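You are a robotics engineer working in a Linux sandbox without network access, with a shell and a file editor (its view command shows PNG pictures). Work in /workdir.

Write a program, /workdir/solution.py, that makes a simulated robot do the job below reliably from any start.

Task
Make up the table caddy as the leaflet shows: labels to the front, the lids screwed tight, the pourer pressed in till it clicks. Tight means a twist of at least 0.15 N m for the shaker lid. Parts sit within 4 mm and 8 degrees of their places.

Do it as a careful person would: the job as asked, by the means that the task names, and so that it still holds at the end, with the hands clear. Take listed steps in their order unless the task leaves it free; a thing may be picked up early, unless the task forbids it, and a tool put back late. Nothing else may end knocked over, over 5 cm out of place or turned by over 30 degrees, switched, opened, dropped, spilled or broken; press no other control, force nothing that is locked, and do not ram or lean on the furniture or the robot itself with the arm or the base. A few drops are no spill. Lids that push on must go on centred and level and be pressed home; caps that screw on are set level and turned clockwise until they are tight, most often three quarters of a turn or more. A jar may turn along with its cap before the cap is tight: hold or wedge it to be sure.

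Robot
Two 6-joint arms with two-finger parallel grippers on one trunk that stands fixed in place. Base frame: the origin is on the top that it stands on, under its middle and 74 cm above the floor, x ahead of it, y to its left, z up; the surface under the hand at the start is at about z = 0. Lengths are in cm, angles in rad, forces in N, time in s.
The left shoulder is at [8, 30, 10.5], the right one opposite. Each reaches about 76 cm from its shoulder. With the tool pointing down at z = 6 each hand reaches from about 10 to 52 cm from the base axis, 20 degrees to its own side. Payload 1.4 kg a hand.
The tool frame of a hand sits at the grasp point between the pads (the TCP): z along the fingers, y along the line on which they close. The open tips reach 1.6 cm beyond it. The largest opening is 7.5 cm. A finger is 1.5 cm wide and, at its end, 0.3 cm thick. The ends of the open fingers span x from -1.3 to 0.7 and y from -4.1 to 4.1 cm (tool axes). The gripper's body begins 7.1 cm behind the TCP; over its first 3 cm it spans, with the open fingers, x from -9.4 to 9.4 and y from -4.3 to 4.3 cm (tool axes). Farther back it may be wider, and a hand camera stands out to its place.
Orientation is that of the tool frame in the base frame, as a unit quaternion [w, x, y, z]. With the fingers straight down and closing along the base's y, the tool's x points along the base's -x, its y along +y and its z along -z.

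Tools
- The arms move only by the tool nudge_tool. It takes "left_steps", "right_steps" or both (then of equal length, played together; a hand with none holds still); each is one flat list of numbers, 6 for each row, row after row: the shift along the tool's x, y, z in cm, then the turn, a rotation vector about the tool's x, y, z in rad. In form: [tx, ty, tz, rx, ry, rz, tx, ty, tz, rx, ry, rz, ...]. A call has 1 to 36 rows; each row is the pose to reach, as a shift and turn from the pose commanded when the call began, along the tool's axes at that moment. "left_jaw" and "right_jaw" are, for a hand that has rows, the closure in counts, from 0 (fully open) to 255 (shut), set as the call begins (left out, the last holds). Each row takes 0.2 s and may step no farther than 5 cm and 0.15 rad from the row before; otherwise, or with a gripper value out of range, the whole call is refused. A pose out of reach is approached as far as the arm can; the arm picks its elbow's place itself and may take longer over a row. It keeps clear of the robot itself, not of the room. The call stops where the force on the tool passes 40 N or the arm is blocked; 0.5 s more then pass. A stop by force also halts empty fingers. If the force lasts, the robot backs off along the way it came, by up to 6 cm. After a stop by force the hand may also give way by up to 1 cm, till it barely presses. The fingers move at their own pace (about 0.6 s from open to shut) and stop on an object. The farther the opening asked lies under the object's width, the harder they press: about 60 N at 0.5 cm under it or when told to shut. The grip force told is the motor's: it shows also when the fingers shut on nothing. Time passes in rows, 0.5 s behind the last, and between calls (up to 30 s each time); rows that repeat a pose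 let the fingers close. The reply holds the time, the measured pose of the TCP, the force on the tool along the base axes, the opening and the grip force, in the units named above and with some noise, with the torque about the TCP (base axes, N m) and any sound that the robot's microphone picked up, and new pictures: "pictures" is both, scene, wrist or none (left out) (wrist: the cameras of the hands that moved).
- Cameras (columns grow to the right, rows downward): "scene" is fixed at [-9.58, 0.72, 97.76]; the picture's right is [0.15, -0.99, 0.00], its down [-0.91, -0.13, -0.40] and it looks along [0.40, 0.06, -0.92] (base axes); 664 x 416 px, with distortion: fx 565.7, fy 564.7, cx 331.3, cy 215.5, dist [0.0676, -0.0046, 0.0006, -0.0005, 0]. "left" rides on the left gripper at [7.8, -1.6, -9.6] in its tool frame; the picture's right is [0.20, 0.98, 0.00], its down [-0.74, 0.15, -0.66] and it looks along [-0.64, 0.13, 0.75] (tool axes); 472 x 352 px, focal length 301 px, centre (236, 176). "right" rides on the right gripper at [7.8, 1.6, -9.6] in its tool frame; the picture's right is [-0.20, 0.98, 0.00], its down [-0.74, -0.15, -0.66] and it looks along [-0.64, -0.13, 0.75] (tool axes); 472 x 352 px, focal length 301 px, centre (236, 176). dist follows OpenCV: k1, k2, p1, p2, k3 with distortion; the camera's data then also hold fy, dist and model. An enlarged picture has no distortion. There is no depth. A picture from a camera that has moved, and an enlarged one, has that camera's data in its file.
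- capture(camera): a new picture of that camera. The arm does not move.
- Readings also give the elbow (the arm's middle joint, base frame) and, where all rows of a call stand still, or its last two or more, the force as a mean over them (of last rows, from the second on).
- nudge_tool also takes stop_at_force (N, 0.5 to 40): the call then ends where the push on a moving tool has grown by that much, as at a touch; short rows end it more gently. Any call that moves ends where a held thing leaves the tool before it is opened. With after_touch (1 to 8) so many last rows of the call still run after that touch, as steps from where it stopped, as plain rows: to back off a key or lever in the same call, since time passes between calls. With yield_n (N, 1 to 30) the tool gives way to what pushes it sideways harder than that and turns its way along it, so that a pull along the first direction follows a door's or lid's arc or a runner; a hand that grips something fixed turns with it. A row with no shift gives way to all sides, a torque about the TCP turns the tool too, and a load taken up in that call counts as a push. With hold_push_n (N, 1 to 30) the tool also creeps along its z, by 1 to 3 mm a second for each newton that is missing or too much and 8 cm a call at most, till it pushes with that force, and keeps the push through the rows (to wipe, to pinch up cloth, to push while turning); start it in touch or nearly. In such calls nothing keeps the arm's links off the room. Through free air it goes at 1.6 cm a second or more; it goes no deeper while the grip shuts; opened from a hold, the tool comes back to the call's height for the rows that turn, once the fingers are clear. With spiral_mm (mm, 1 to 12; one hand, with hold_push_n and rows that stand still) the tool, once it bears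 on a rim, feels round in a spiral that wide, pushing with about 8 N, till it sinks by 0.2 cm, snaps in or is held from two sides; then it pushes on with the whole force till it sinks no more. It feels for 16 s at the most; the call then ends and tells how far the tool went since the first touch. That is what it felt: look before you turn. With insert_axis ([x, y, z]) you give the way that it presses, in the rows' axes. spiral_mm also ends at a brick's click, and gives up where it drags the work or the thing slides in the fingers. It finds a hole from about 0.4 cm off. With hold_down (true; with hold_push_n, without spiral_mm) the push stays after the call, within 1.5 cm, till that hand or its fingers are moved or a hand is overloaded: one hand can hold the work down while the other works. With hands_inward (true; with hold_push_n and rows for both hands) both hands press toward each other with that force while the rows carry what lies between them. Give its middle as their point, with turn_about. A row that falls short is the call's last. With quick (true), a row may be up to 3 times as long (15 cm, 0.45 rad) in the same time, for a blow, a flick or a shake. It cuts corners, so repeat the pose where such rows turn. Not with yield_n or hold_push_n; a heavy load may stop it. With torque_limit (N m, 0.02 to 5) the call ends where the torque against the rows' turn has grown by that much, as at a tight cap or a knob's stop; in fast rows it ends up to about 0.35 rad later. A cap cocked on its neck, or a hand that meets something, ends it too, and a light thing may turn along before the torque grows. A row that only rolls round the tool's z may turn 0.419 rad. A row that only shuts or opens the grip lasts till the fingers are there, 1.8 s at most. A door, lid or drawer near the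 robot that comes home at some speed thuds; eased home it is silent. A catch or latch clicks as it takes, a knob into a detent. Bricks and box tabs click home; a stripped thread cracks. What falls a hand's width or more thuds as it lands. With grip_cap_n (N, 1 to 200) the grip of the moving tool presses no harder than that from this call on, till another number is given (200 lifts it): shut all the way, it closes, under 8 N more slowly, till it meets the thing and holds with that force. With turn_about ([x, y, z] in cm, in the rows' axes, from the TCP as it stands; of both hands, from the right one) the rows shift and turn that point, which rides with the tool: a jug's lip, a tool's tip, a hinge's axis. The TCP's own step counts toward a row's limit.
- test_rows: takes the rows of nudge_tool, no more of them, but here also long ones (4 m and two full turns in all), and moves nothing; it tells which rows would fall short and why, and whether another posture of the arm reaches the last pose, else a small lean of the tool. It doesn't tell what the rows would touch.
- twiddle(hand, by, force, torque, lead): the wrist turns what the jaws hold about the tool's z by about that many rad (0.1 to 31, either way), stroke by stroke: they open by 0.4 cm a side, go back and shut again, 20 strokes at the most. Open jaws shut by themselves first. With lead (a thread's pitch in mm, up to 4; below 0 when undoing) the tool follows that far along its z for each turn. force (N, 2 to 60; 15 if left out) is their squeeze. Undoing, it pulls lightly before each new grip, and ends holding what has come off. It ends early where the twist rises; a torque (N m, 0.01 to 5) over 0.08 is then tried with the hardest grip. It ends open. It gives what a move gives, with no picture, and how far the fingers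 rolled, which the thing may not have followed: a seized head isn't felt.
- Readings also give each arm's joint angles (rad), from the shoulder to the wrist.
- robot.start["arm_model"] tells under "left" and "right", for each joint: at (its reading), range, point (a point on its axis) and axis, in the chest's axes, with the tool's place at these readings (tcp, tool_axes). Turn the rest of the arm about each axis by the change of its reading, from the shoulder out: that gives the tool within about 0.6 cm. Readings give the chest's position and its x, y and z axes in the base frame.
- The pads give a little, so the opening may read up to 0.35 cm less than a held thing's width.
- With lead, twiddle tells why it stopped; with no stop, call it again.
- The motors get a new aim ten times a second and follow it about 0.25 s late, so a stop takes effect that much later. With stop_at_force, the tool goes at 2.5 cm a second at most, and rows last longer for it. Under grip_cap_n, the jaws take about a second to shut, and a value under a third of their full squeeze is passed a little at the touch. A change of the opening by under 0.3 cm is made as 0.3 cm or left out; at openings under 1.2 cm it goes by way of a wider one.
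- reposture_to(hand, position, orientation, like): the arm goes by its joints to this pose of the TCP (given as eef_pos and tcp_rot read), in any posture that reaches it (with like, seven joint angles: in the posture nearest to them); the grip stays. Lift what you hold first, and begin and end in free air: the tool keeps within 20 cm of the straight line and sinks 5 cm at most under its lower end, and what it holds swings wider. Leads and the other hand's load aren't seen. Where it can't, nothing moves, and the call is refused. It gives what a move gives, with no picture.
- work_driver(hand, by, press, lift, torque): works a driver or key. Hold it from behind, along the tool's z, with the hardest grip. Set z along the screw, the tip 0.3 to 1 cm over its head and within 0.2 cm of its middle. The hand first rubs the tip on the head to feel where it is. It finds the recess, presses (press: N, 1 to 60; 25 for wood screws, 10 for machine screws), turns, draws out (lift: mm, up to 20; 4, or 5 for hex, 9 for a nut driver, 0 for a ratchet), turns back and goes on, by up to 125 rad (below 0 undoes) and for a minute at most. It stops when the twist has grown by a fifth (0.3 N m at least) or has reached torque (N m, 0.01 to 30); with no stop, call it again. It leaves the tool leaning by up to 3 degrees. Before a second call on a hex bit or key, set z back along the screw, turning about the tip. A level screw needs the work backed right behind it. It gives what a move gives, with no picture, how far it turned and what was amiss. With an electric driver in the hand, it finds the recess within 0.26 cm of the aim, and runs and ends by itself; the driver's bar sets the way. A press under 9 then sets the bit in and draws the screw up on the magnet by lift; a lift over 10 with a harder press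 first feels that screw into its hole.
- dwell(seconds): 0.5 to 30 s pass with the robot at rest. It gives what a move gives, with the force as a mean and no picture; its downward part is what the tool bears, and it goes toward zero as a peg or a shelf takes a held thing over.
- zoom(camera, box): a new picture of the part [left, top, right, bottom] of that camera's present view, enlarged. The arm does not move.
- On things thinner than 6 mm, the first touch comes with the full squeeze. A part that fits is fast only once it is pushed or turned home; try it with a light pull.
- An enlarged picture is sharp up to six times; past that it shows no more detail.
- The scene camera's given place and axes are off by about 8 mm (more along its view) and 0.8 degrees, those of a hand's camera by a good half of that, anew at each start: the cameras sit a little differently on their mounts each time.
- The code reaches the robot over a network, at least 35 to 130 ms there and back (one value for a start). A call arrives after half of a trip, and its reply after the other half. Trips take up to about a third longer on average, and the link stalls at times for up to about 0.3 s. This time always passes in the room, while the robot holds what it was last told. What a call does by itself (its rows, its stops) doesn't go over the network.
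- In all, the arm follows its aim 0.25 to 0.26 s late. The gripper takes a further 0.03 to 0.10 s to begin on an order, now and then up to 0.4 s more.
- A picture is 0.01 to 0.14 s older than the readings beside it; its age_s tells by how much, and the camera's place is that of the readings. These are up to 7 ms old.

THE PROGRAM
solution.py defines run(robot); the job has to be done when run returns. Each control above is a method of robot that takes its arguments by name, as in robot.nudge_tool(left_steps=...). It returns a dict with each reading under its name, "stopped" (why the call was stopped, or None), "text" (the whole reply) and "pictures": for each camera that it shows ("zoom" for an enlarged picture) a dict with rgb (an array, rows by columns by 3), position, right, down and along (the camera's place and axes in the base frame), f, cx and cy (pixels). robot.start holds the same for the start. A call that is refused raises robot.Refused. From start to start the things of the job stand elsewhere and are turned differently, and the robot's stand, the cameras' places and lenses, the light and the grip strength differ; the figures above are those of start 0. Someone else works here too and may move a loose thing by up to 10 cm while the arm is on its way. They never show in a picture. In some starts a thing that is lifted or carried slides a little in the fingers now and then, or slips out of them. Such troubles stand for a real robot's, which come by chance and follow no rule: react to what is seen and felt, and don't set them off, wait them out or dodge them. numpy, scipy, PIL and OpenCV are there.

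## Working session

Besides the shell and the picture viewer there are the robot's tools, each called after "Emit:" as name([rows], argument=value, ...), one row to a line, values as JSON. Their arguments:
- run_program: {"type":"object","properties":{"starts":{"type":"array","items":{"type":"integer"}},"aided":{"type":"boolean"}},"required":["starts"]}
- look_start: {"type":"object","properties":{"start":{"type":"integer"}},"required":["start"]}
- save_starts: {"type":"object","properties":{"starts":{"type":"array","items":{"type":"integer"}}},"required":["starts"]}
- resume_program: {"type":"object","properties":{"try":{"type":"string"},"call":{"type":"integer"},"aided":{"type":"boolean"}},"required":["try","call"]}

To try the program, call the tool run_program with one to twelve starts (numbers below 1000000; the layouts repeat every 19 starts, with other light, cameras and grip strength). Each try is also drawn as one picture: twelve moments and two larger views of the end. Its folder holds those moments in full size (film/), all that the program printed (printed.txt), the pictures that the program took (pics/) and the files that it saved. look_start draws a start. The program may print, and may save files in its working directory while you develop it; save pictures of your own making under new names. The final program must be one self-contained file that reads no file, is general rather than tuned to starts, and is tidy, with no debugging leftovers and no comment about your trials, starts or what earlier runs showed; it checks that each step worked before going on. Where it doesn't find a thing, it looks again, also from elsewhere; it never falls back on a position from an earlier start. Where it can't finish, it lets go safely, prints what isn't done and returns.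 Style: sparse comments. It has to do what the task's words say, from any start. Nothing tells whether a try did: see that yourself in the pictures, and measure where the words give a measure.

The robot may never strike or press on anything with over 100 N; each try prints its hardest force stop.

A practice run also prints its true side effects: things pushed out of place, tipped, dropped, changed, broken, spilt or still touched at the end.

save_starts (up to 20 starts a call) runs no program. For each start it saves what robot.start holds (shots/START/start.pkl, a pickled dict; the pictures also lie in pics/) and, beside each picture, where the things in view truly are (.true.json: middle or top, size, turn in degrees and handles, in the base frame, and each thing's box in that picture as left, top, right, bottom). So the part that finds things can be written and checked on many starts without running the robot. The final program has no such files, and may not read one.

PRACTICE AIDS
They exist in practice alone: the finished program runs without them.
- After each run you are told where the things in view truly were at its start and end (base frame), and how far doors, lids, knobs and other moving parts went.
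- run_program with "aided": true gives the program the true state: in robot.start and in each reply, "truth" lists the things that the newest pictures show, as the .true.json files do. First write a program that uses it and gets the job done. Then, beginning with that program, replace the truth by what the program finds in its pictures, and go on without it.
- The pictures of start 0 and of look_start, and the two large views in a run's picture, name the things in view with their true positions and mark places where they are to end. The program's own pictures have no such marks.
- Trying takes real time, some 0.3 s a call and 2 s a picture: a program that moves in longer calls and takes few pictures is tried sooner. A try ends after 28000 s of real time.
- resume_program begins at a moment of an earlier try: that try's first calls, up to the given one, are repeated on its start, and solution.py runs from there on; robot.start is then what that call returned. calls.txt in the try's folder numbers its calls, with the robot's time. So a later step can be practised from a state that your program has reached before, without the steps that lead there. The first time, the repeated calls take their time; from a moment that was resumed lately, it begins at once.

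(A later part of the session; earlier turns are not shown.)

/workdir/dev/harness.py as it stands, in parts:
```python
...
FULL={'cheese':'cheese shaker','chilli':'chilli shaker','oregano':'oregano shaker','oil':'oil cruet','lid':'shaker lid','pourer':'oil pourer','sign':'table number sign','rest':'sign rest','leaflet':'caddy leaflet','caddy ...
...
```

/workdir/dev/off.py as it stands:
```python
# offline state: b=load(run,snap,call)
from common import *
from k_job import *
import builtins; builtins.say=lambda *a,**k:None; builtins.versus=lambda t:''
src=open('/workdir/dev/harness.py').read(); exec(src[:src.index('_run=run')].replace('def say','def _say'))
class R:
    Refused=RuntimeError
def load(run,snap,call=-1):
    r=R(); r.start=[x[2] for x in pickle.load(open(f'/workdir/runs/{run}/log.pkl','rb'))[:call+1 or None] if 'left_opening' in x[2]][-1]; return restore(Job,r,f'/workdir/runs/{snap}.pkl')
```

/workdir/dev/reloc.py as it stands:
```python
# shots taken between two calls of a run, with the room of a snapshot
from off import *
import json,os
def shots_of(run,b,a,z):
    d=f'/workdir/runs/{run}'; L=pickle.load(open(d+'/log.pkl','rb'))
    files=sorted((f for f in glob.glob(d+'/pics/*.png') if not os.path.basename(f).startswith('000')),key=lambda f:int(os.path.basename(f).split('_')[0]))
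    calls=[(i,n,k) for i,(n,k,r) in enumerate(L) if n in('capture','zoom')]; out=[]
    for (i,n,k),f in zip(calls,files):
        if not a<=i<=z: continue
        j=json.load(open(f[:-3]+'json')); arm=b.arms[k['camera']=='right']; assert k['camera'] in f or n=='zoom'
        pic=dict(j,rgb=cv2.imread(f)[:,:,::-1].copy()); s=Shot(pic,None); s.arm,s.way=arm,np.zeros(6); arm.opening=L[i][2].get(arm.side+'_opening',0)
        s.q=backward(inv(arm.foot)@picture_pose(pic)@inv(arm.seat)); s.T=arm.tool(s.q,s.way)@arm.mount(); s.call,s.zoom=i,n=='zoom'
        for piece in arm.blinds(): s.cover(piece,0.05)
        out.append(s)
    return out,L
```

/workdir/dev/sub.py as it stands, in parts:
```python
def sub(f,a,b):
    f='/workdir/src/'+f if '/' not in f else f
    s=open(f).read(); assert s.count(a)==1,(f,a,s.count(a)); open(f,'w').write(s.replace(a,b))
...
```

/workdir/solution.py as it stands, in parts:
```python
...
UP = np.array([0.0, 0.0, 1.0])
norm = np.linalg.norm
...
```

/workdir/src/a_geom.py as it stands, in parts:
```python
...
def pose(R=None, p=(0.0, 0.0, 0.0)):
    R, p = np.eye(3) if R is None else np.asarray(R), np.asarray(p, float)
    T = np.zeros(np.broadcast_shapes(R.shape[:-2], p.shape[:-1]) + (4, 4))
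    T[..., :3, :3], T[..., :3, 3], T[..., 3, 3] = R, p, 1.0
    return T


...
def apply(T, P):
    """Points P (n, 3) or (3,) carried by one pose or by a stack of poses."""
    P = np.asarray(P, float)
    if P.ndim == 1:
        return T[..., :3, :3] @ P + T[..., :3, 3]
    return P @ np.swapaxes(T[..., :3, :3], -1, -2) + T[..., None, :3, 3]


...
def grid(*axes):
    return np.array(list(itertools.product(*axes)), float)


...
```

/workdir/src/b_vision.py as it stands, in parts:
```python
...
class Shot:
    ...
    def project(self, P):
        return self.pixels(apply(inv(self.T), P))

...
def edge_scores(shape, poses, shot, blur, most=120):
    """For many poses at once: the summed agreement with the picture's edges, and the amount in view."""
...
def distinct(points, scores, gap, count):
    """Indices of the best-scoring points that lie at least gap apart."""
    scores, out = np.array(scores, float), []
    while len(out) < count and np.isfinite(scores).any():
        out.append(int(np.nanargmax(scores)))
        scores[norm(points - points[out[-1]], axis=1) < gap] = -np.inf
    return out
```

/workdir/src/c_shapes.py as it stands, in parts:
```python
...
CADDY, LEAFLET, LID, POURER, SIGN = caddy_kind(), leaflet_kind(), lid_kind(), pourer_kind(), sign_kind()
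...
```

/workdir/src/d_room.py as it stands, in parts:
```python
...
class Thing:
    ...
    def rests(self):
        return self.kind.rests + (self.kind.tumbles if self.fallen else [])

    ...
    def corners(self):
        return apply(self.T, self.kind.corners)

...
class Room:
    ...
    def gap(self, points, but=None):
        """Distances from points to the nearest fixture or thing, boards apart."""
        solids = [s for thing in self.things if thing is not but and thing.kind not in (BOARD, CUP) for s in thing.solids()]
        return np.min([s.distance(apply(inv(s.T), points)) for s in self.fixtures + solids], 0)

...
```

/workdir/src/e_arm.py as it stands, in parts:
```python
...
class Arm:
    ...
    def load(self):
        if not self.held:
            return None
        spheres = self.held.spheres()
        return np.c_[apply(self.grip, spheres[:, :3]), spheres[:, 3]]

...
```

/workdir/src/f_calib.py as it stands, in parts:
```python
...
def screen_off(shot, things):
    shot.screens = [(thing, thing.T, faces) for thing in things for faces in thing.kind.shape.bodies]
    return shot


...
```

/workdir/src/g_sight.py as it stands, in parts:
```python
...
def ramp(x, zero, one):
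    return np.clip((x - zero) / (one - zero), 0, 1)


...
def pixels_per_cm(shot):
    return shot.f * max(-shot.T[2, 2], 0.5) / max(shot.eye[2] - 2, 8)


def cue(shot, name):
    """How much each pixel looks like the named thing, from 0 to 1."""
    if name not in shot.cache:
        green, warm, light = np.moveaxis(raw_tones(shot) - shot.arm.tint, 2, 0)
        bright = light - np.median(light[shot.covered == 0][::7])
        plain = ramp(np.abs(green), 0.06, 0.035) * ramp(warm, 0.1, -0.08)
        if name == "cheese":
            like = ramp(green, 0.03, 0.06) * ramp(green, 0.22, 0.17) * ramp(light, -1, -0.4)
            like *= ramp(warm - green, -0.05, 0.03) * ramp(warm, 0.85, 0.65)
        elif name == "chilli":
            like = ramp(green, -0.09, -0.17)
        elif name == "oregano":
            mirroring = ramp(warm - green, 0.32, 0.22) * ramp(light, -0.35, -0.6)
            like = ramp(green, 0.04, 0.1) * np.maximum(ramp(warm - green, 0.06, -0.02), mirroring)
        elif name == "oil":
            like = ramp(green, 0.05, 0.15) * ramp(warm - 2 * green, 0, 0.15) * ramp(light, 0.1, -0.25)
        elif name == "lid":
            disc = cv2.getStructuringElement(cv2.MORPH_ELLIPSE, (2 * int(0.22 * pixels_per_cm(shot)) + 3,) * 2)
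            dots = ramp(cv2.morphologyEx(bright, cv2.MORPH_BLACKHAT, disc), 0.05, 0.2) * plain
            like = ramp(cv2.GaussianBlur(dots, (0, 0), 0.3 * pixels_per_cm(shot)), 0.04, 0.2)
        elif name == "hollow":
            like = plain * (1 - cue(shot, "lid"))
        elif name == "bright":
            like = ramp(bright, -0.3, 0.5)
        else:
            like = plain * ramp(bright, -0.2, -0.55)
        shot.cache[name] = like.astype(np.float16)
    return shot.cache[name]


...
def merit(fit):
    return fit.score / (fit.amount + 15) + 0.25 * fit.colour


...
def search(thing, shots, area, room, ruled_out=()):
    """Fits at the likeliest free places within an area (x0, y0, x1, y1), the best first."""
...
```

View /workdir/v/a.png

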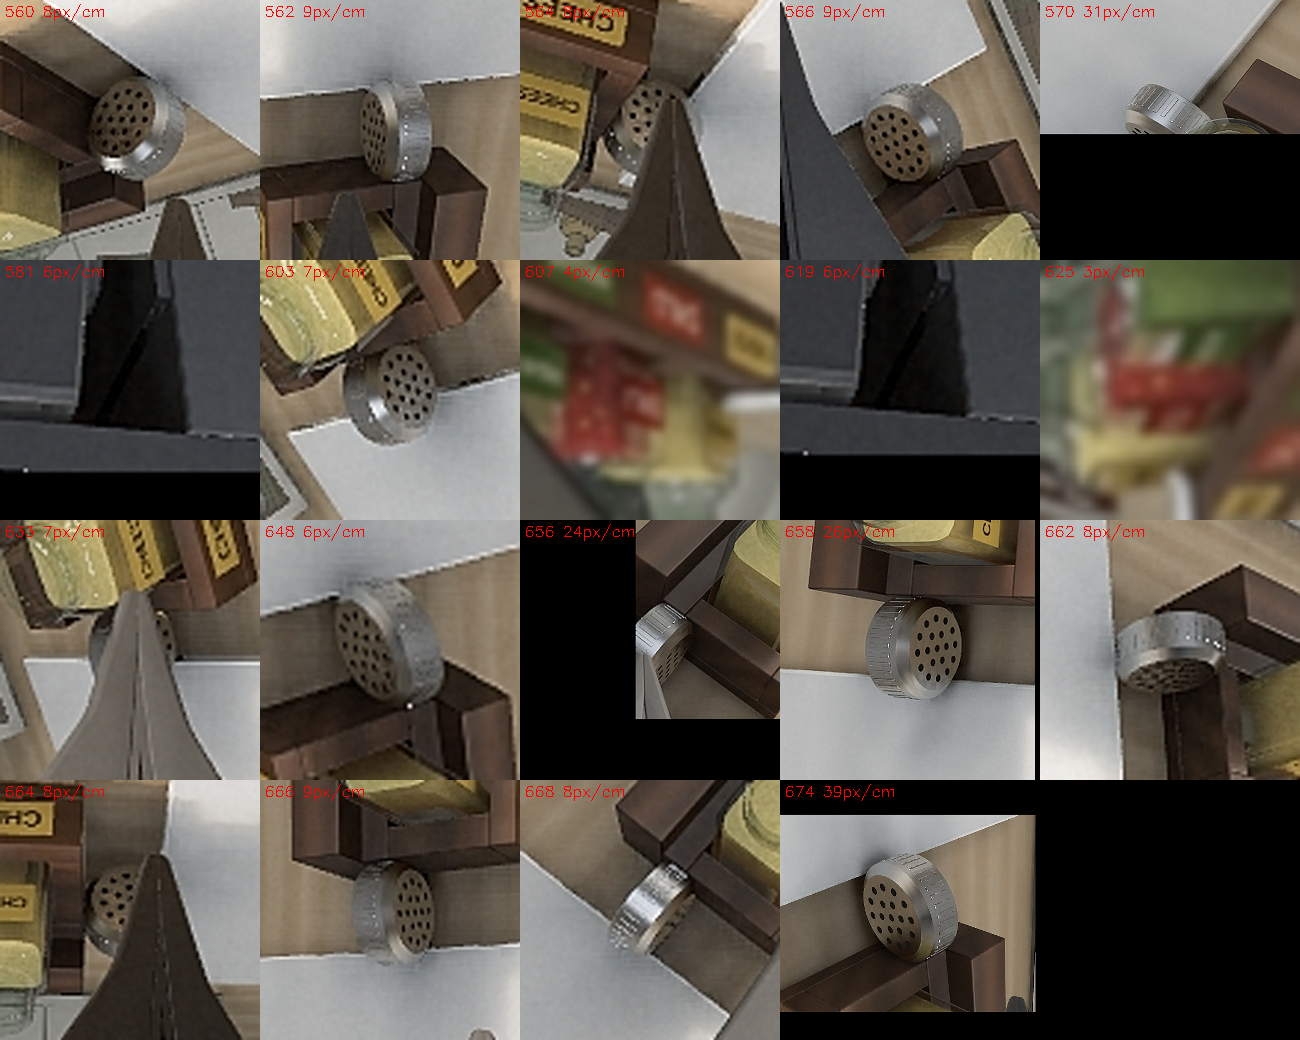

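```bash
cd /workdir && grep -l "INJECT lid" runs/*/lines.txt | while read f; do echo $f; grep -E "INJECT lid|seek lid|snap trouble" $f | cut -c1-110 | awk '/INJECT/{c=4} c-->0' | head -24; done; cat dev/drop.py
```

```text
runs/030_start43/lines.txt
365  INJECT lid 13 20 [35.8 -9.1 11.8] bottom 10.8
snap trouble368 call 367 MB 446
377    seek lid 0.67 0.67 82 0.42 [34.  7.  9.] 0.56 0.48 216 0.43 [ 35. -17.   5.]
399    seek lid 0.58 0.45 91 0.78 [ 29. -33.   1.] 0.55 0.47 81 0.60 [ 8. 20.  1.]
525  INJECT lid 11 20 [36.5 -1.2 11.3] bottom 10.4
snap trouble528 call 527 MB 483
537    seek lid 0.69 0.68 76 0.48 [36.  5.  7.] 0.60 0.62 99 0.25 [34.  4. 10.]
559    seek lid 0.69 0.68 76 0.48 [36.  5.  7.] 0.60 0.62 99 0.25 [34.  4. 10.]
runs/030_start44/lines.txt
1369  INJECT lid 5 11 [28.3 17.5 10.5] bottom 9.6
snap trouble1372 call 1371 MB 633
1381    seek lid 0.62 0.58 224 0.33 [24. 16.  0.] 0.59 0.68 77 0.11 [25.  3.  8.]
1396    seek lid 0.64 0.59 249 0.31 [24. 16.  1.] 0.63 0.57 154 0.43 [ 21. -16.   1.]
1525  INJECT lid 12 18 [31.3 15.7 10.8] bottom 9.9
snap trouble1528 call 1527 MB 633
1537    seek lid 0.69 0.69 253 0.12 [31. 16.  0.] 0.58 0.57 248 0.14 [24. 16.  1.]
1637    seek lid 0.90 0.74 148 0.89 [ 23. -25.   1.]
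runs/030_start45/lines.txt
260  INJECT lid 9 15 [35.4 14.5 11.7] bottom 10.6
snap trouble263 call 262 MB 453
272    seek lid 0.64 0.57 244 0.41 [36. 16.  1.] 0.58 0.54 231 0.28 [36. 16.  0.]
295    seek lid 0.66 0.60 241 0.40 [36. 16.  1.] 0.61 0.54 64 0.69 [ 66. -20.   1.]
667  INJECT lid 10 20 [ 36.3 -15.   11.3] bottom 10.4
snap trouble670 call 669 MB 462
679    seek lid 0.56 0.68 55 0.09 [42. -3.  8.] 0.55 0.48 73 0.60 [36. -8. 11.]
695    seek lid 0.64 0.58 80 0.59 [36. 14.  9.] 0.59 0.59 69 0.43 [41.  8.  9.]
runs/037_start63/lines.txt
472  INJECT lid [27.5 16.1 10.8] bottom 9.4
snap trouble475 call 474 MB 541
487    seek lid 0.70 0.68 275 0.22 [32. 16.  1.] 0.61 0.55 142 0.46 [32.  1. 13.] 0.60 0.48 187 0.62 [30.  1. 
530  INJECT lid [28.6 15.7  8.4] bottom 7.0
snap trouble533 call 532 MB 545
544    seek lid 0.65 0.65 235 0.18 [32. 16.  1.] 0.57 0.56 102 0.32 [32.  1. 12.] 0.48 0.41 207 0.37 [32.  6. 
snap trouble709 call 708 MB 546
runs/037_start65/lines.txt
326  INJECT lid [27.1 -5.7  5.7] bottom 4.2
snap trouble329 call 328 MB 575
341    seek lid 0.64 0.58 263 0.35 [28.  1.  0.] 0.58 0.47 193 0.60 [28. -0.  1.] 0.51 0.46 176 0.37 [37.  7. 
379    seek lid 0.56 0.47 155 0.54 [34. 15. 11.] 0.49 0.39 221 0.47 [34.  0. 11.] 0.40 0.36 297 0.26 [53. 23. 
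runs/041_start67/lines.txt
453  INJECT lid [ 28.3 -14.4   8. ] bottom 6.8
snap trouble456 call 455 MB 622
468    seek lid 0.79 0.65 326 0.71 [ 30. -14.   2.]
snap trouble482 call 481 MB 622
runs/041_start68/lines.txt
376  INJECT lid [33.2 18.5  9.6] bottom 8.6
snap trouble379 call 378 MB 588
390    seek lid 0.77 0.67 243 0.55 [32. 19.  3.] 0.75 0.68 187 0.47 [32. 19.  3.]
423  INJECT lid [28.4 11.4  5.7] bottom 4.3
snap trouble426 call 425 MB 592
438    seek lid 0.81 0.69 285 0.62 [28. 11.  2.]
528  INJECT lid [22.7  3.1  3.6] bottom 1.6
snap trouble531 call 530 MB 623
542    seek lid 0.78 0.68 256 0.53 [21.  1.  2.] 0.57 0.46 217 0.56 [22.  2.  2.]
snap trouble810 call 809 MB 625
runs/041_start69/lines.txt
552  INJECT lid [33.3 21.6 11.5] bottom 10.3
snap trouble555 call 554 MB 612
566    seek lid 0.61 0.54 184 0.48 [37. 18. 10.] 0.58 0.48 253 0.50 [38. 10. 12.] 0.57 0.45 269 0.61 [41.  6. 
589    seek lid 0.62 0.44 275 0.78 [31. 36.  2.] 0.56 0.44 360 0.57 [39. 13. 12.] 0.52 0.32 256 0.87 [ 33. -19
runs/041_start70/lines.txt
297  INJECT lid [33.8 33.6 10.7] bottom 9.5
snap trouble300 call 299 MB 537
311    seek lid 0.62 0.54 187 0.48 [34. 35.  2.] 0.55 0.52 103 0.36 [36. 33.  2.]
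328    seek lid 0.80 0.76 138 0.45 [26. -5.  1.] 0.69 0.58 119 0.70 [25. -9.  3.] 0.68 0.57 120 0.69 [25. -9. 
630  INJECT lid [25.8 18.6  9.2] bottom 8.2
snap trouble633 call 632 MB 575
645    seek lid 0.83 0.70 164 0.74 [27. 16.  0.] 0.82 0.74 282 0.47 [27. 16.  2.] 0.63 0.45 298 0.79 [26.  1. 
676  INJECT lid [23.7 22.6  4.1] bottom 1.8
snap trouble679 call 678 MB 575
690    seek lid 0.91 0.77 358 0.70 [23. 20.  2.]
snap trouble1105 call 1104 MB 575
runs/041_start72/lines.txt
545  INJECT lid [31.3 12.4 10. ] bottom 8.7
snap trouble548 call 547 MB 699
560    seek lid 1.00 0.81 342 0.90 [25. -1.  0.]
587  INJECT lid [30.3 -4.8 11.7] bottom 10.7
snap trouble590 call 589 MB 702
601    seek lid 0.69 0.55 150 0.77 [30. -6.  3.] 0.53 0.45 261 0.43 [31.  6.  3.] 0.51 0.42 299 0.43 [24.  7. 
657  INJECT lid [27.6 -6.8  5.2] bottom 3.3
snap trouble660 call 659 MB 703
671    seek lid 0.79 0.62 281 0.80 [27. -6.  2.] 0.59 0.44 113 0.78 [ 41. -18.  13.] 0.55 0.44 290 0.53 [32.  
snap trouble947 call 946 MB 727
# drops the things named in VICTIMS once each, 4.5 to 12 cm along their first (or NTH) carry
_rng=np.random.default_rng(globals().get('SEED')); _play,_grasp=Arm.play,Hands.grasp
def grasp(s,thing,leg):
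    _grasp(s,thing,leg); leg.arm.fuse=None
    if thing.name in VICTIMS and _rng.random()<globals().get('RATE',1):
        VICTIMS.remove(thing.name); leg.arm.fuse=_rng.uniform(*globals().get('SPAN',(4.5,13)))
def play(s,Q,**k):
    if not s.held or getattr(s,'fuse',None) is None or not np.isfinite(Q).all(): return _play(s,Q,**k)
    far=norm(s.tool(Q)[:,:3,3]-(s.leg.start@inv(s.grip))[:3,3],axis=1)
    if far.max()<s.fuse: return _play(s,Q,**k)
    n=int(np.argmax(far>=s.fuse))+1; s.fuse=None
    stopped=_play(s,Q[:n],**k)
    if stopped: return stopped
    say(' INJECT',s.held.name,s.held.middle.round(1),'bottom %.1f'%s.held.corners[:,2].min())
    _play(s,Q[np.minimum(n+np.arange(3),len(Q)-1)],jaw=s.opening+0.9); s.jaws(0)
    return 'injected'
Arm.play,Hands.grasp=play,grasp
_rel=Bench.relocate
def relocate(s,thing):
    try: _rel(s,thing)
    finally: say(' truly',[(t['name'][-6:],t['centre'],t['tilt']) for t in ROBOT.truth if t['name'].endswith(FULL[thing.name])],versus(thing))
Bench.relocate=relocate
```

```bash
cd /workdir/dev && cat > s3.py <<'EOF'
# s3.py name [runglob]: offline test of the first search after each injected drop
from reloc import *
from multiprocessing import Pool
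import re
name=sys.argv[1]
def cases(pattern):
    for f in sorted(glob.glob('/workdir/runs/%s/lines.txt'%pattern)):
        ls=open(f).read().split('\n'); run=f.split('/')[-2]
        for i,l in enumerate(ls):
            if 'INJECT '+name in l:
                s=next((m for m in ls[i:] if m.startswith('snap trouble')),None); k=next((m for m in ls[i:] if ' seek '+name in m),None)
                if s and k: yield run,s.split()[1],int(s.split()[3]),int(k.split()[0])
def setup(case):
    run,snap,a,z=case; b=load(run,run+'/snap_'+snap,a); th=next((x.held for x in b.arms if x.held),None)
    if th is None: return
    for x in b.arms: x.held=None
    th.fallen=True; S,L=shots_of(run,b,a,z)
    ts=[t for n,k,r in L[a+2:z+30] for t in r.get('truth') or [] if 'size' in t and t['name'].endswith(FULL[name]) and not any(o is not th and o.kind is th.kind and o.name==name and norm(o.middle-t['centre'])<1.5 for o in b.room.things)]
    x,y,_=th.middle; area=np.clip((x-15,y-15,x+15,y+15),b.room.area[:2]*2,b.room.area[2:]*2)
    return b,th,[screen_off(s,b.room.things) for s in S if not s.zoom],area,ts[0] if ts else None
def one(case):
    got=setup(case)
    if not got or not got[4]: return '%s %s no truth'%case[:2]
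    b,th,S,area,t=got; t0=time.time(); fits=search(th,S,area,b.room)
    err=[norm(apply(f.T,th.kind.middle)-t['centre']) for f in fits]; rank=next((i for i,e in enumerate(err) if e<1.5),-1)
    return '%s %s %s t%d rank %d %.0fs '%(case[0],case[1][7:],t['centre'],t['tilt'],rank,time.time()-t0)+' | '.join('%s t%.0f m%.2f s%.2f a%.0f c%.2f'%('T%.1f'%e if e<1.5 else 'F z%.0f'%f.T[2,3],57.3*np.arccos(np.clip(f.T[2,2],-1,1)),merit(f),f.support,f.amount,f.colour) for f,e in list(zip(fits,err))[:3])
if __name__=='__main__':
    with Pool(2,maxtasksperchild=1) as p:
        for o in p.imap(one,list(cases(sys.argv[2] if len(sys.argv)>2 else '0[34]*'))): print(o,flush=True)
EOF
export OMP_NUM_THREADS=1; time python s3.py lid 2>&1 | tail -30
```

```text
030_start43 368 [36.3, -14.8, 3.2] t51 rank -1 3s F z5 t38 m0.59 s0.50 a196 c0.51 | F z12 t115 m0.46 s0.33 a89 c0.68
030_start43 528 [36.1, 5.9, 8.1] t58 rank -1 5s F z11 t179 m0.65 s0.63 a88 c0.44 | F z8 t157 m0.63 s0.58 a56 c0.67 | F z14 t159 m0.60 s0.59 a61 c0.49
030_start44 1372 [24.2, 16.0, 1.4] t161 rank 0 1s T0.2 t159 m0.80 s0.69 a298 c0.57
030_start44 1528 [24.2, 16.0, 1.4] t161 rank 0 2s T0.2 t160 m0.82 s0.68 a286 c0.72 | F z2 t90 m0.55 s0.38 a238 c0.78
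030_start45 263 [35.9, 15.9, 1.7] t152 rank 0 3s T0.7 t156 m0.64 s0.50 a242 c0.68 | T0.5 t90 m0.63 s0.48 a225 c0.70 | F z11 t68 m0.58 s0.47 a73 c0.77
030_start45 670 [35.9, 15.9, 1.7] t153 rank -1 4s F z3 t11 m0.56 s0.53 a83 c0.42 | F z8 t62 m0.55 s0.45 a183 c0.56 | F z12 t66 m0.55 s0.47 a72 c0.65
037_start63 475 [31.9, 15.9, 1.4] t162 rank 0 10s T0.2 t162 m0.80 s0.69 a187 c0.64 | T0.2 t161 m0.79 s0.70 a166 c0.58 | F z11 t66 m0.67 s0.53 a277 c0.67
037_start63 533 [32.0, 15.9, 1.4] t163 rank 0 5s T0.3 t163 m0.80 s0.67 a215 c0.71 | T0.2 t162 m0.79 s0.68 a146 c0.68 | F z15 t136 m0.58 s0.46 a108 c0.72
037_start65 329 [28.2, 1.1, 0.9] t180 rank 0 7s T1.5 t64 m0.61 s0.49 a239 c0.59 | T1.5 t81 m0.59 s0.46 a234 c0.63 | F z3 t114 m0.56 s0.47 a196 c0.47
041_start67 456 [30.3, -13.5, 0.9] t180 rank 0 5s T0.1 t165 m0.72 s0.60 a205 c0.65 | T0.4 t180 m0.66 s0.57 a120 c0.59 | T0.8 t162 m0.63 s0.49 a203 c0.67
041_start68 379 [32.6, 18.7, 1.7] t180 rank 0 3s T0.4 t180 m0.76 s0.67 a215 c0.51 | T0.4 t180 m0.75 s0.68 a187 c0.47 | F z13 t114 m0.62 s0.49 a169 c0.66
041_start68 426 [27.9, 10.8, 0.9] t180 rank 0 1s T0.2 t180 m0.80 s0.69 a265 c0.62
041_start68 531 [21.6, 1.4, 0.9] t0 rank 0 2s T0.3 t173 m0.74 s0.66 a192 c0.51 | T0.4 t180 m0.72 s0.65 a202 c0.46 | F z2 t60 m0.49 s0.40 a220 c0.46
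041_start69 555 [38.8, 20.7, 2.5] t91 rank -1 10s F z2 t43 m0.61 s0.66 a215 c0.00 | F z13 t111 m0.60 s0.47 a252 c0.60 | F z13 t114 m0.56 s0.46 a178 c0.57
041_start70 300 [33.5, 35.4, 2.2] t90 rank 0 1s T0.2 t41 m0.63 s0.57 a161 c0.45 | F z2 t159 m0.38 s0.17 a153 c0.90
041_start70 633 [26.5, 15.9, 0.9] t180 rank 0 3s T0.1 t0 m0.82 s0.70 a163 c0.74 | T0.1 t180 m0.77 s0.74 a269 c0.30 | F z0 t18 m0.73 s0.60 a176 c0.72
041_start70 679 [23.0, 19.8, 0.9] t180 rank 0 1s T0.0 t180 m0.91 s0.76 a353 c0.70
041_start72 548 [25.1, -1.5, 0.9] t0 rank 0 1s T0.2 t0 m1.00 s0.81 a340 c0.90
041_start72 590 [30.4, -5.6, 0.9] t180 rank 0 7s T1.4 t98 m0.66 s0.52 a138 c0.76 | F z11 t6 m0.60 s0.45 a172 c0.74 | F z2 t176 m0.46 s0.35 a124 c0.61
041_start72 660 [27.1, -6.0, 0.9] t180 rank -1 8s F z3 t129 m0.52 s0.45 a261 c0.37 | F z10 t44 m0.52 s0.36 a164 c0.76 | F z3 t129 m0.51 s0.43 a269 c0.38
real	0m54.330s
user	1m40.540s
sys	0m2.840s
```

```bash
cd /workdir/dev && cat > z7.py <<'EOF'
# crops of the true place in each lid case, with the cues
import sys; sys.argv=['','lid']
from s3 import *
rows=[]
for case in cases('0[34]*'):
    got=setup(case)
    if not got or not got[4]: continue
    b,th,S,area,t=got; p=np.array(t['centre']); ims=[]
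    for s in S[:4]:
        u,v=s.project(p).astype(int); r=int(4.5*s.f/norm(s.eye-p))
        if not (0<u<s.size[0] and 0<v<s.size[1]): ims.append(np.zeros((110,110,3),np.uint8)); continue
        ims.append(cv2.resize(np.pad(s.rgb[:,:,::-1],((r,r),(r,r),(0,0)))[v:v+2*r,u:u+2*r],(110,110),interpolation=cv2.INTER_CUBIC))
    ims+=[np.zeros((110,110,3),np.uint8)]*(4-len(ims))
    im=np.hstack(ims); cv2.putText(im,'%s %s t%d'%(case[0][-2:],case[1][7:],t['tilt']),(2,12),0,.45,(0,0,255)); rows.append(im)
rows+=[rows[0]*0]*(-len(rows)%3); cv2.imwrite('/workdir/v/a.png',np.vstack([np.hstack(rows[i:i+3]) for i in range(0,len(rows),3)]))
EOF
export OMP_NUM_THREADS=1; python z7.py
```

```text
(no output)
```

View /workdir/v/a.png

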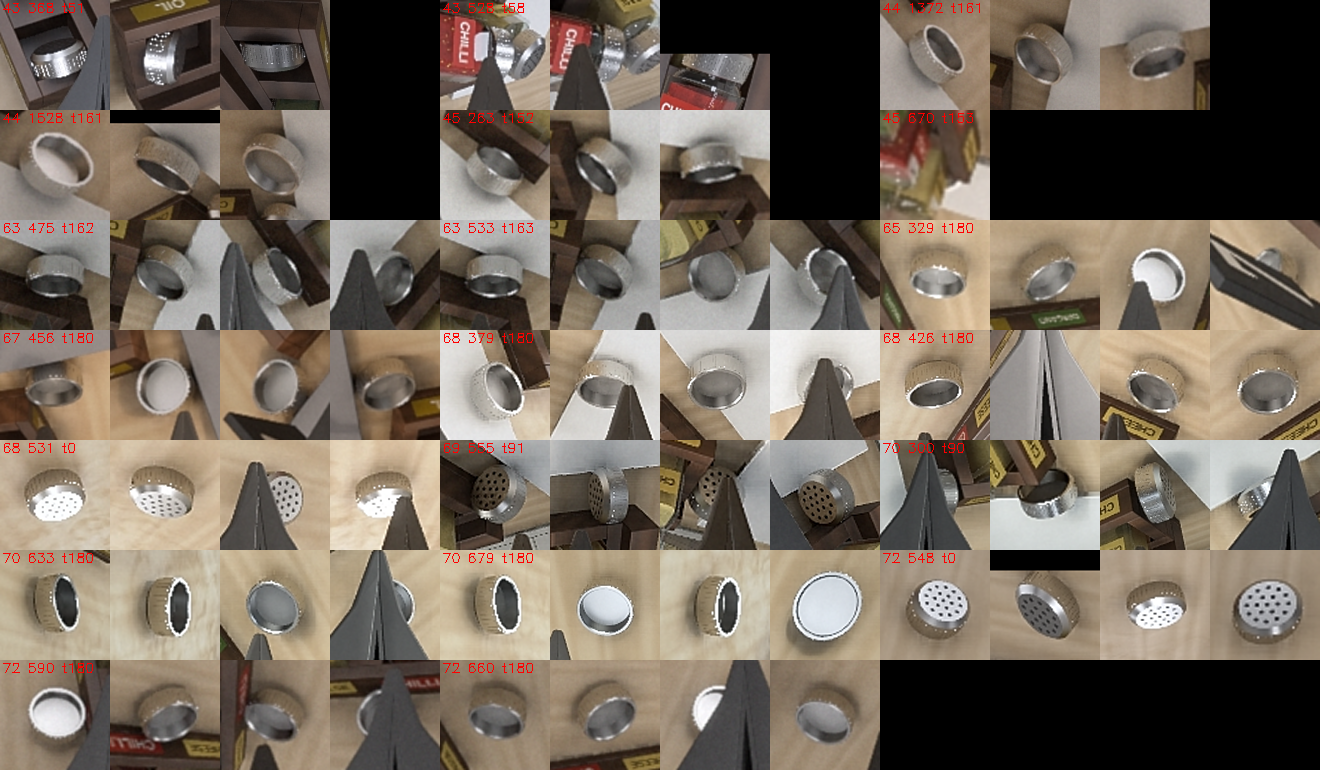

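```bash
cd /workdir/dev && cat > z8.py <<'EOF'
import sys; sys.argv=['','lid']
from s3 import *
def one(case):
    got=setup(case)
    if not got or not got[4]: return ''
    b,th,S,area,t=got; t0=time.time(); kind=LID
    xy=grid(np.arange(area[0],area[2],.5),np.arange(area[1],area[3],.5),[0]); xy=xy[b.room.gap(xy+UP*1.5,th)>1.0]
    best=np.full(len(xy),-9.); who=np.zeros((len(xy),4,4))
    for R,_ in rests([180,0],[0])+rests([90],range(0,180,30))+rests([160],range(0,360,90)):
        for floor in (0,.8) if abs(R[2,2])>.99 else (0.3,):
            poses=pose(R,xy-R@kind.middle*(1,1,0)+UP*(floor-(kind.corners@R[2]).min()))
            e=np.sum([edge_scores(kind.shape,poses,s,max(1,round(.25*pixels_per_cm(s))),50) for s in S],0); sc=e[0]/(e[1]+20)
            who[sc>best]=poses[sc>best]; best=np.maximum(best,sc)
    I=distinct(xy,best,3,12); err=[norm(xy[i,:2]-t['centre'][:2]) for i in I]; rank=next((i for i,e in enumerate(err) if e<1.5),-1)
    return '%s %s t%d rank %d %.0fs'%(case[0],case[1][7:],t['tilt'],rank,time.time()-t0)+str(best[I[:6]])+(' t%.0f'%(57.3*np.arccos(who[I[rank]][2,2])))
if __name__=='__main__':
    with Pool(2,maxtasksperchild=1) as p:
        for o in p.imap(one,list(cases('0[34]*'))): print(o,flush=True)
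EOF
export OMP_NUM_THREADS=1; time python z8.py
```

```text
030_start43 368 t51 rank -1 1s[0.22 0.21 0.21 0.21 0.2  0.2 ] t160
030_start43 528 t58 rank -1 1s[0.25 0.23 0.21 0.21 0.2  0.2 ] t160
030_start44 1372 t161 rank 2 1s[0.2702375  0.25264614 0.23456336 0.23052183 0.22614694 0.18661035] t160
030_start44 1528 t161 rank 2 1s[0.34331311 0.26453147 0.24256972 0.22470801 0.22448103 0.21683657] t0
030_start45 263 t152 rank 2 1s[0.26568284 0.24534446 0.21704218 0.20994002 0.20632833 0.19795453] t0
030_start45 670 t153 rank -1 1s[0.25677412 0.2556816  0.23200765 0.22012213 0.21971902 0.21850858] t160
037_start63 475 t162 rank 0 1s[0.21856276 0.19694039 0.18788215 0.17875085 0.17434155 0.16733282] t180
037_start63 533 t163 rank 0 1s[0.23257088 0.19329447 0.19042429 0.18817232 0.18710532 0.18151217] t0
037_start65 329 t180 rank 5 1s[0.21110995 0.20633037 0.19804134 0.1945676  0.19301871 0.19240726] t90
041_start67 456 t180 rank 0 1s[0.27214745 0.19743238 0.19432462 0.18846604 0.17445758 0.17242698] t180
041_start68 379 t180 rank 0 1s[0.24548868 0.24255833 0.20752736 0.20054009 0.19633005 0.19297678] t180
041_start68 426 t180 rank 0 1s[0.23851061 0.23025842 0.20015918 0.19804743 0.18768459 0.18491605] t0
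041_start68 531 t0 rank 0 1s[0.23131012 0.20342954 0.19384297 0.17946974 0.17494274 0.17069656] t180
041_start69 555 t91 rank -1 1s[0.30038303 0.25999937 0.25144635 0.24243084 0.23576839 0.23481392] t160
041_start70 300 t90 rank 8 1s[0.22000105 0.21096848 0.20979003 0.19996027 0.19540178 0.19047267] t90
041_start70 633 t180 rank 0 1s[0.25889036 0.22041962 0.20954051 0.18776059 0.17971315 0.17100926] t180
041_start70 679 t180 rank 0 1s[0.34391931 0.27884312 0.24407228 0.23509335 0.20448317 0.19269179] t180
041_start72 548 t0 rank 0 1s[0.28551975 0.24175748 0.22788801 0.22415118 0.21963797 0.21013814] t0
041_start72 590 t180 rank 0 1s[0.27360416 0.23473535 0.22125289 0.19527407 0.1767172  0.17094558] t180
041_start72 660 t180 rank 0 1s[0.27558069 0.24436669 0.22860472 0.20225832 0.18329911 0.18258482] t180
real	0m22.982s
user	0m39.596s
sys	0m2.918s
```

```bash
cd /workdir && cp -r src /tmp/src_before11 && cat dev/sub.py && python - <<'EOF'
import sys; sys.path.insert(0,'/workdir/dev')
from sub import *
sub('g_sight.py','''        plain = ramp(np.abs(green), 0.06, 0.035) * ramp(warm, 0.1, -0.08)
''','''        neutral = ramp(np.abs(green), 0.06, 0.035)
        plain = neutral * ramp(warm, 0.1, -0.08)
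''')
sub('g_sight.py','0.05, 0.2) * plain','0.05, 0.2) * neutral')
EOF
cd dev; export OMP_NUM_THREADS=1; time python s3.py lid 2>&1 | tail -30
```

```text
def sub(f,a,b):
    f='/workdir/src/'+f if '/' not in f else f
    s=open(f).read(); assert s.count(a)==1,(f,a,s.count(a)); open(f,'w').write(s.replace(a,b))
def cut(f,a,b,new):
    f='/workdir/src/'+f if '/' not in f else f
    s=open(f).read(); assert s.count(a)==1,(f,a,s.count(a)); i=s.index(a); j=s.index(b,i+1) if b else len(s); open(f,'w').write(s[:i]+new+s[j:])
030_start43 368 [36.3, -14.8, 3.2] t51 rank -1 6s F z2 t42 m0.59 s0.65 a108 c0.07 | F z5 t15 m0.59 s0.62 a45 c0.50 | F z5 t90 m0.57 s0.51 a55 c0.66
030_start43 528 [36.1, 5.9, 8.1] t58 rank -1 6s F z11 t14 m0.65 s0.58 a98 c0.59 | F z6 t159 m0.65 s0.60 a56 c0.73 | F z9 t110 m0.61 s0.59 a58 c0.56
030_start44 1372 [24.2, 16.0, 1.4] t161 rank 0 4s T0.2 t159 m0.80 s0.69 a298 c0.57 | F z2 t159 m0.60 s0.69 a98 c0.00 | F z4 t44 m0.57 s0.55 a96 c0.39
030_start44 1528 [24.2, 16.0, 1.4] t161 rank -1 1s F z0 t14 m0.85 s0.73 a225 c0.65
030_start45 263 [35.9, 15.9, 1.7] t152 rank 0 6s T0.9 t180 m0.62 s0.46 a229 c0.72 | F z7 t115 m0.61 s0.56 a156 c0.40 | T0.9 t180 m0.59 s0.44 a232 c0.70
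030_start45 670 [35.9, 15.9, 1.7] t153 rank -1 5s F z5 t65 m0.63 s0.69 a108 c0.09 | F z7 t91 m0.58 s0.51 a55 c0.73 | F z8 t89 m0.56 s0.50 a57 c0.66
037_start63 475 [31.9, 15.9, 1.4] t162 rank 0 10s T0.4 t166 m0.77 s0.68 a176 c0.57 | T0.5 t163 m0.73 s0.64 a167 c0.57 | F z5 t32 m0.66 s0.55 a197 c0.59
037_start63 533 [32.0, 15.9, 1.4] t163 rank 0 2s T0.2 t160 m0.80 s0.67 a233 c0.68 | F z11 t20 m0.72 s0.66 a122 c0.50 | F z10 t93 m0.57 s0.48 a80 c0.69
037_start65 329 [28.2, 1.1, 0.9] t180 rank 0 9s T0.5 t180 m0.65 s0.53 a248 c0.58 | F z8 t70 m0.61 s0.46 a286 c0.68 | F z2 t64 m0.60 s0.48 a238 c0.59
041_start67 456 [30.3, -13.5, 0.9] t180 rank 0 1s T0.1 t180 m0.78 s0.66 a210 c0.64
041_start68 379 [32.6, 18.7, 1.7] t180 rank 0 11s T0.4 t180 m0.75 s0.69 a217 c0.43 | F z5 t21 m0.69 s0.60 a161 c0.54 | F z8 t56 m0.68 s0.59 a207 c0.52
041_start68 426 [27.9, 10.8, 0.9] t180 rank -1 10s F z3 t135 m0.70 s0.76 a118 c0.13 | F z13 t159 m0.68 s0.55 a208 c0.67 | F z3 t82 m0.67 s0.56 a209 c0.58
041_start68 531 [21.6, 1.4, 0.9] t0 rank 0 8s T0.2 t0 m0.80 s0.77 a168 c0.37 | T0.3 t173 m0.74 s0.66 a192 c0.50 | T0.4 t180 m0.72 s0.65 a202 c0.45
041_start69 555 [38.8, 20.7, 2.5] t91 rank 0 9s T0.4 t90 m0.92 s0.74 a190 c0.91 | T0.4 t90 m0.81 s0.76 a66 c0.78 | F z9 t13 m0.75 s0.64 a205 c0.59
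041_start70 300 [33.5, 35.4, 2.2] t90 rank 0 11s T0.2 t39 m0.69 s0.57 a157 c0.66 | F z0 t24 m0.63 s0.52 a124 c0.65 | F z7 t132 m0.61 s0.56 a313 c0.30
041_start70 633 [26.5, 15.9, 0.9] t180 rank 0 6s T0.1 t0 m0.83 s0.69 a163 c0.79 | T0.1 t0 m0.77 s0.66 a224 c0.59 | F z1 t61 m0.67 s0.51 a179 c0.81
041_start70 679 [23.0, 19.8, 0.9] t180 rank 0 3s T0.0 t180 m0.91 s0.76 a353 c0.71 | F z9 t19 m0.62 s0.47 a164 c0.74
041_start72 548 [25.1, -1.5, 0.9] t0 rank 0 1s T0.2 t0 m1.00 s0.81 a340 c0.90
041_start72 590 [30.4, -5.6, 0.9] t180 rank 0 8s T0.1 t180 m0.76 s0.65 a143 c0.69 | T1.3 t98 m0.66 s0.53 a139 c0.74 | F z2 t90 m0.61 s0.54 a89 c0.60
041_start72 660 [27.1, -6.0, 0.9] t180 rank 0 9s T0.3 t180 m0.78 s0.64 a192 c0.73 | F z3 t129 m0.54 s0.45 a269 c0.44 | F z13 t176 m0.53 s0.36 a205 c0.74
real	1m16.312s
user	2m24.075s
sys	0m2.831s
```

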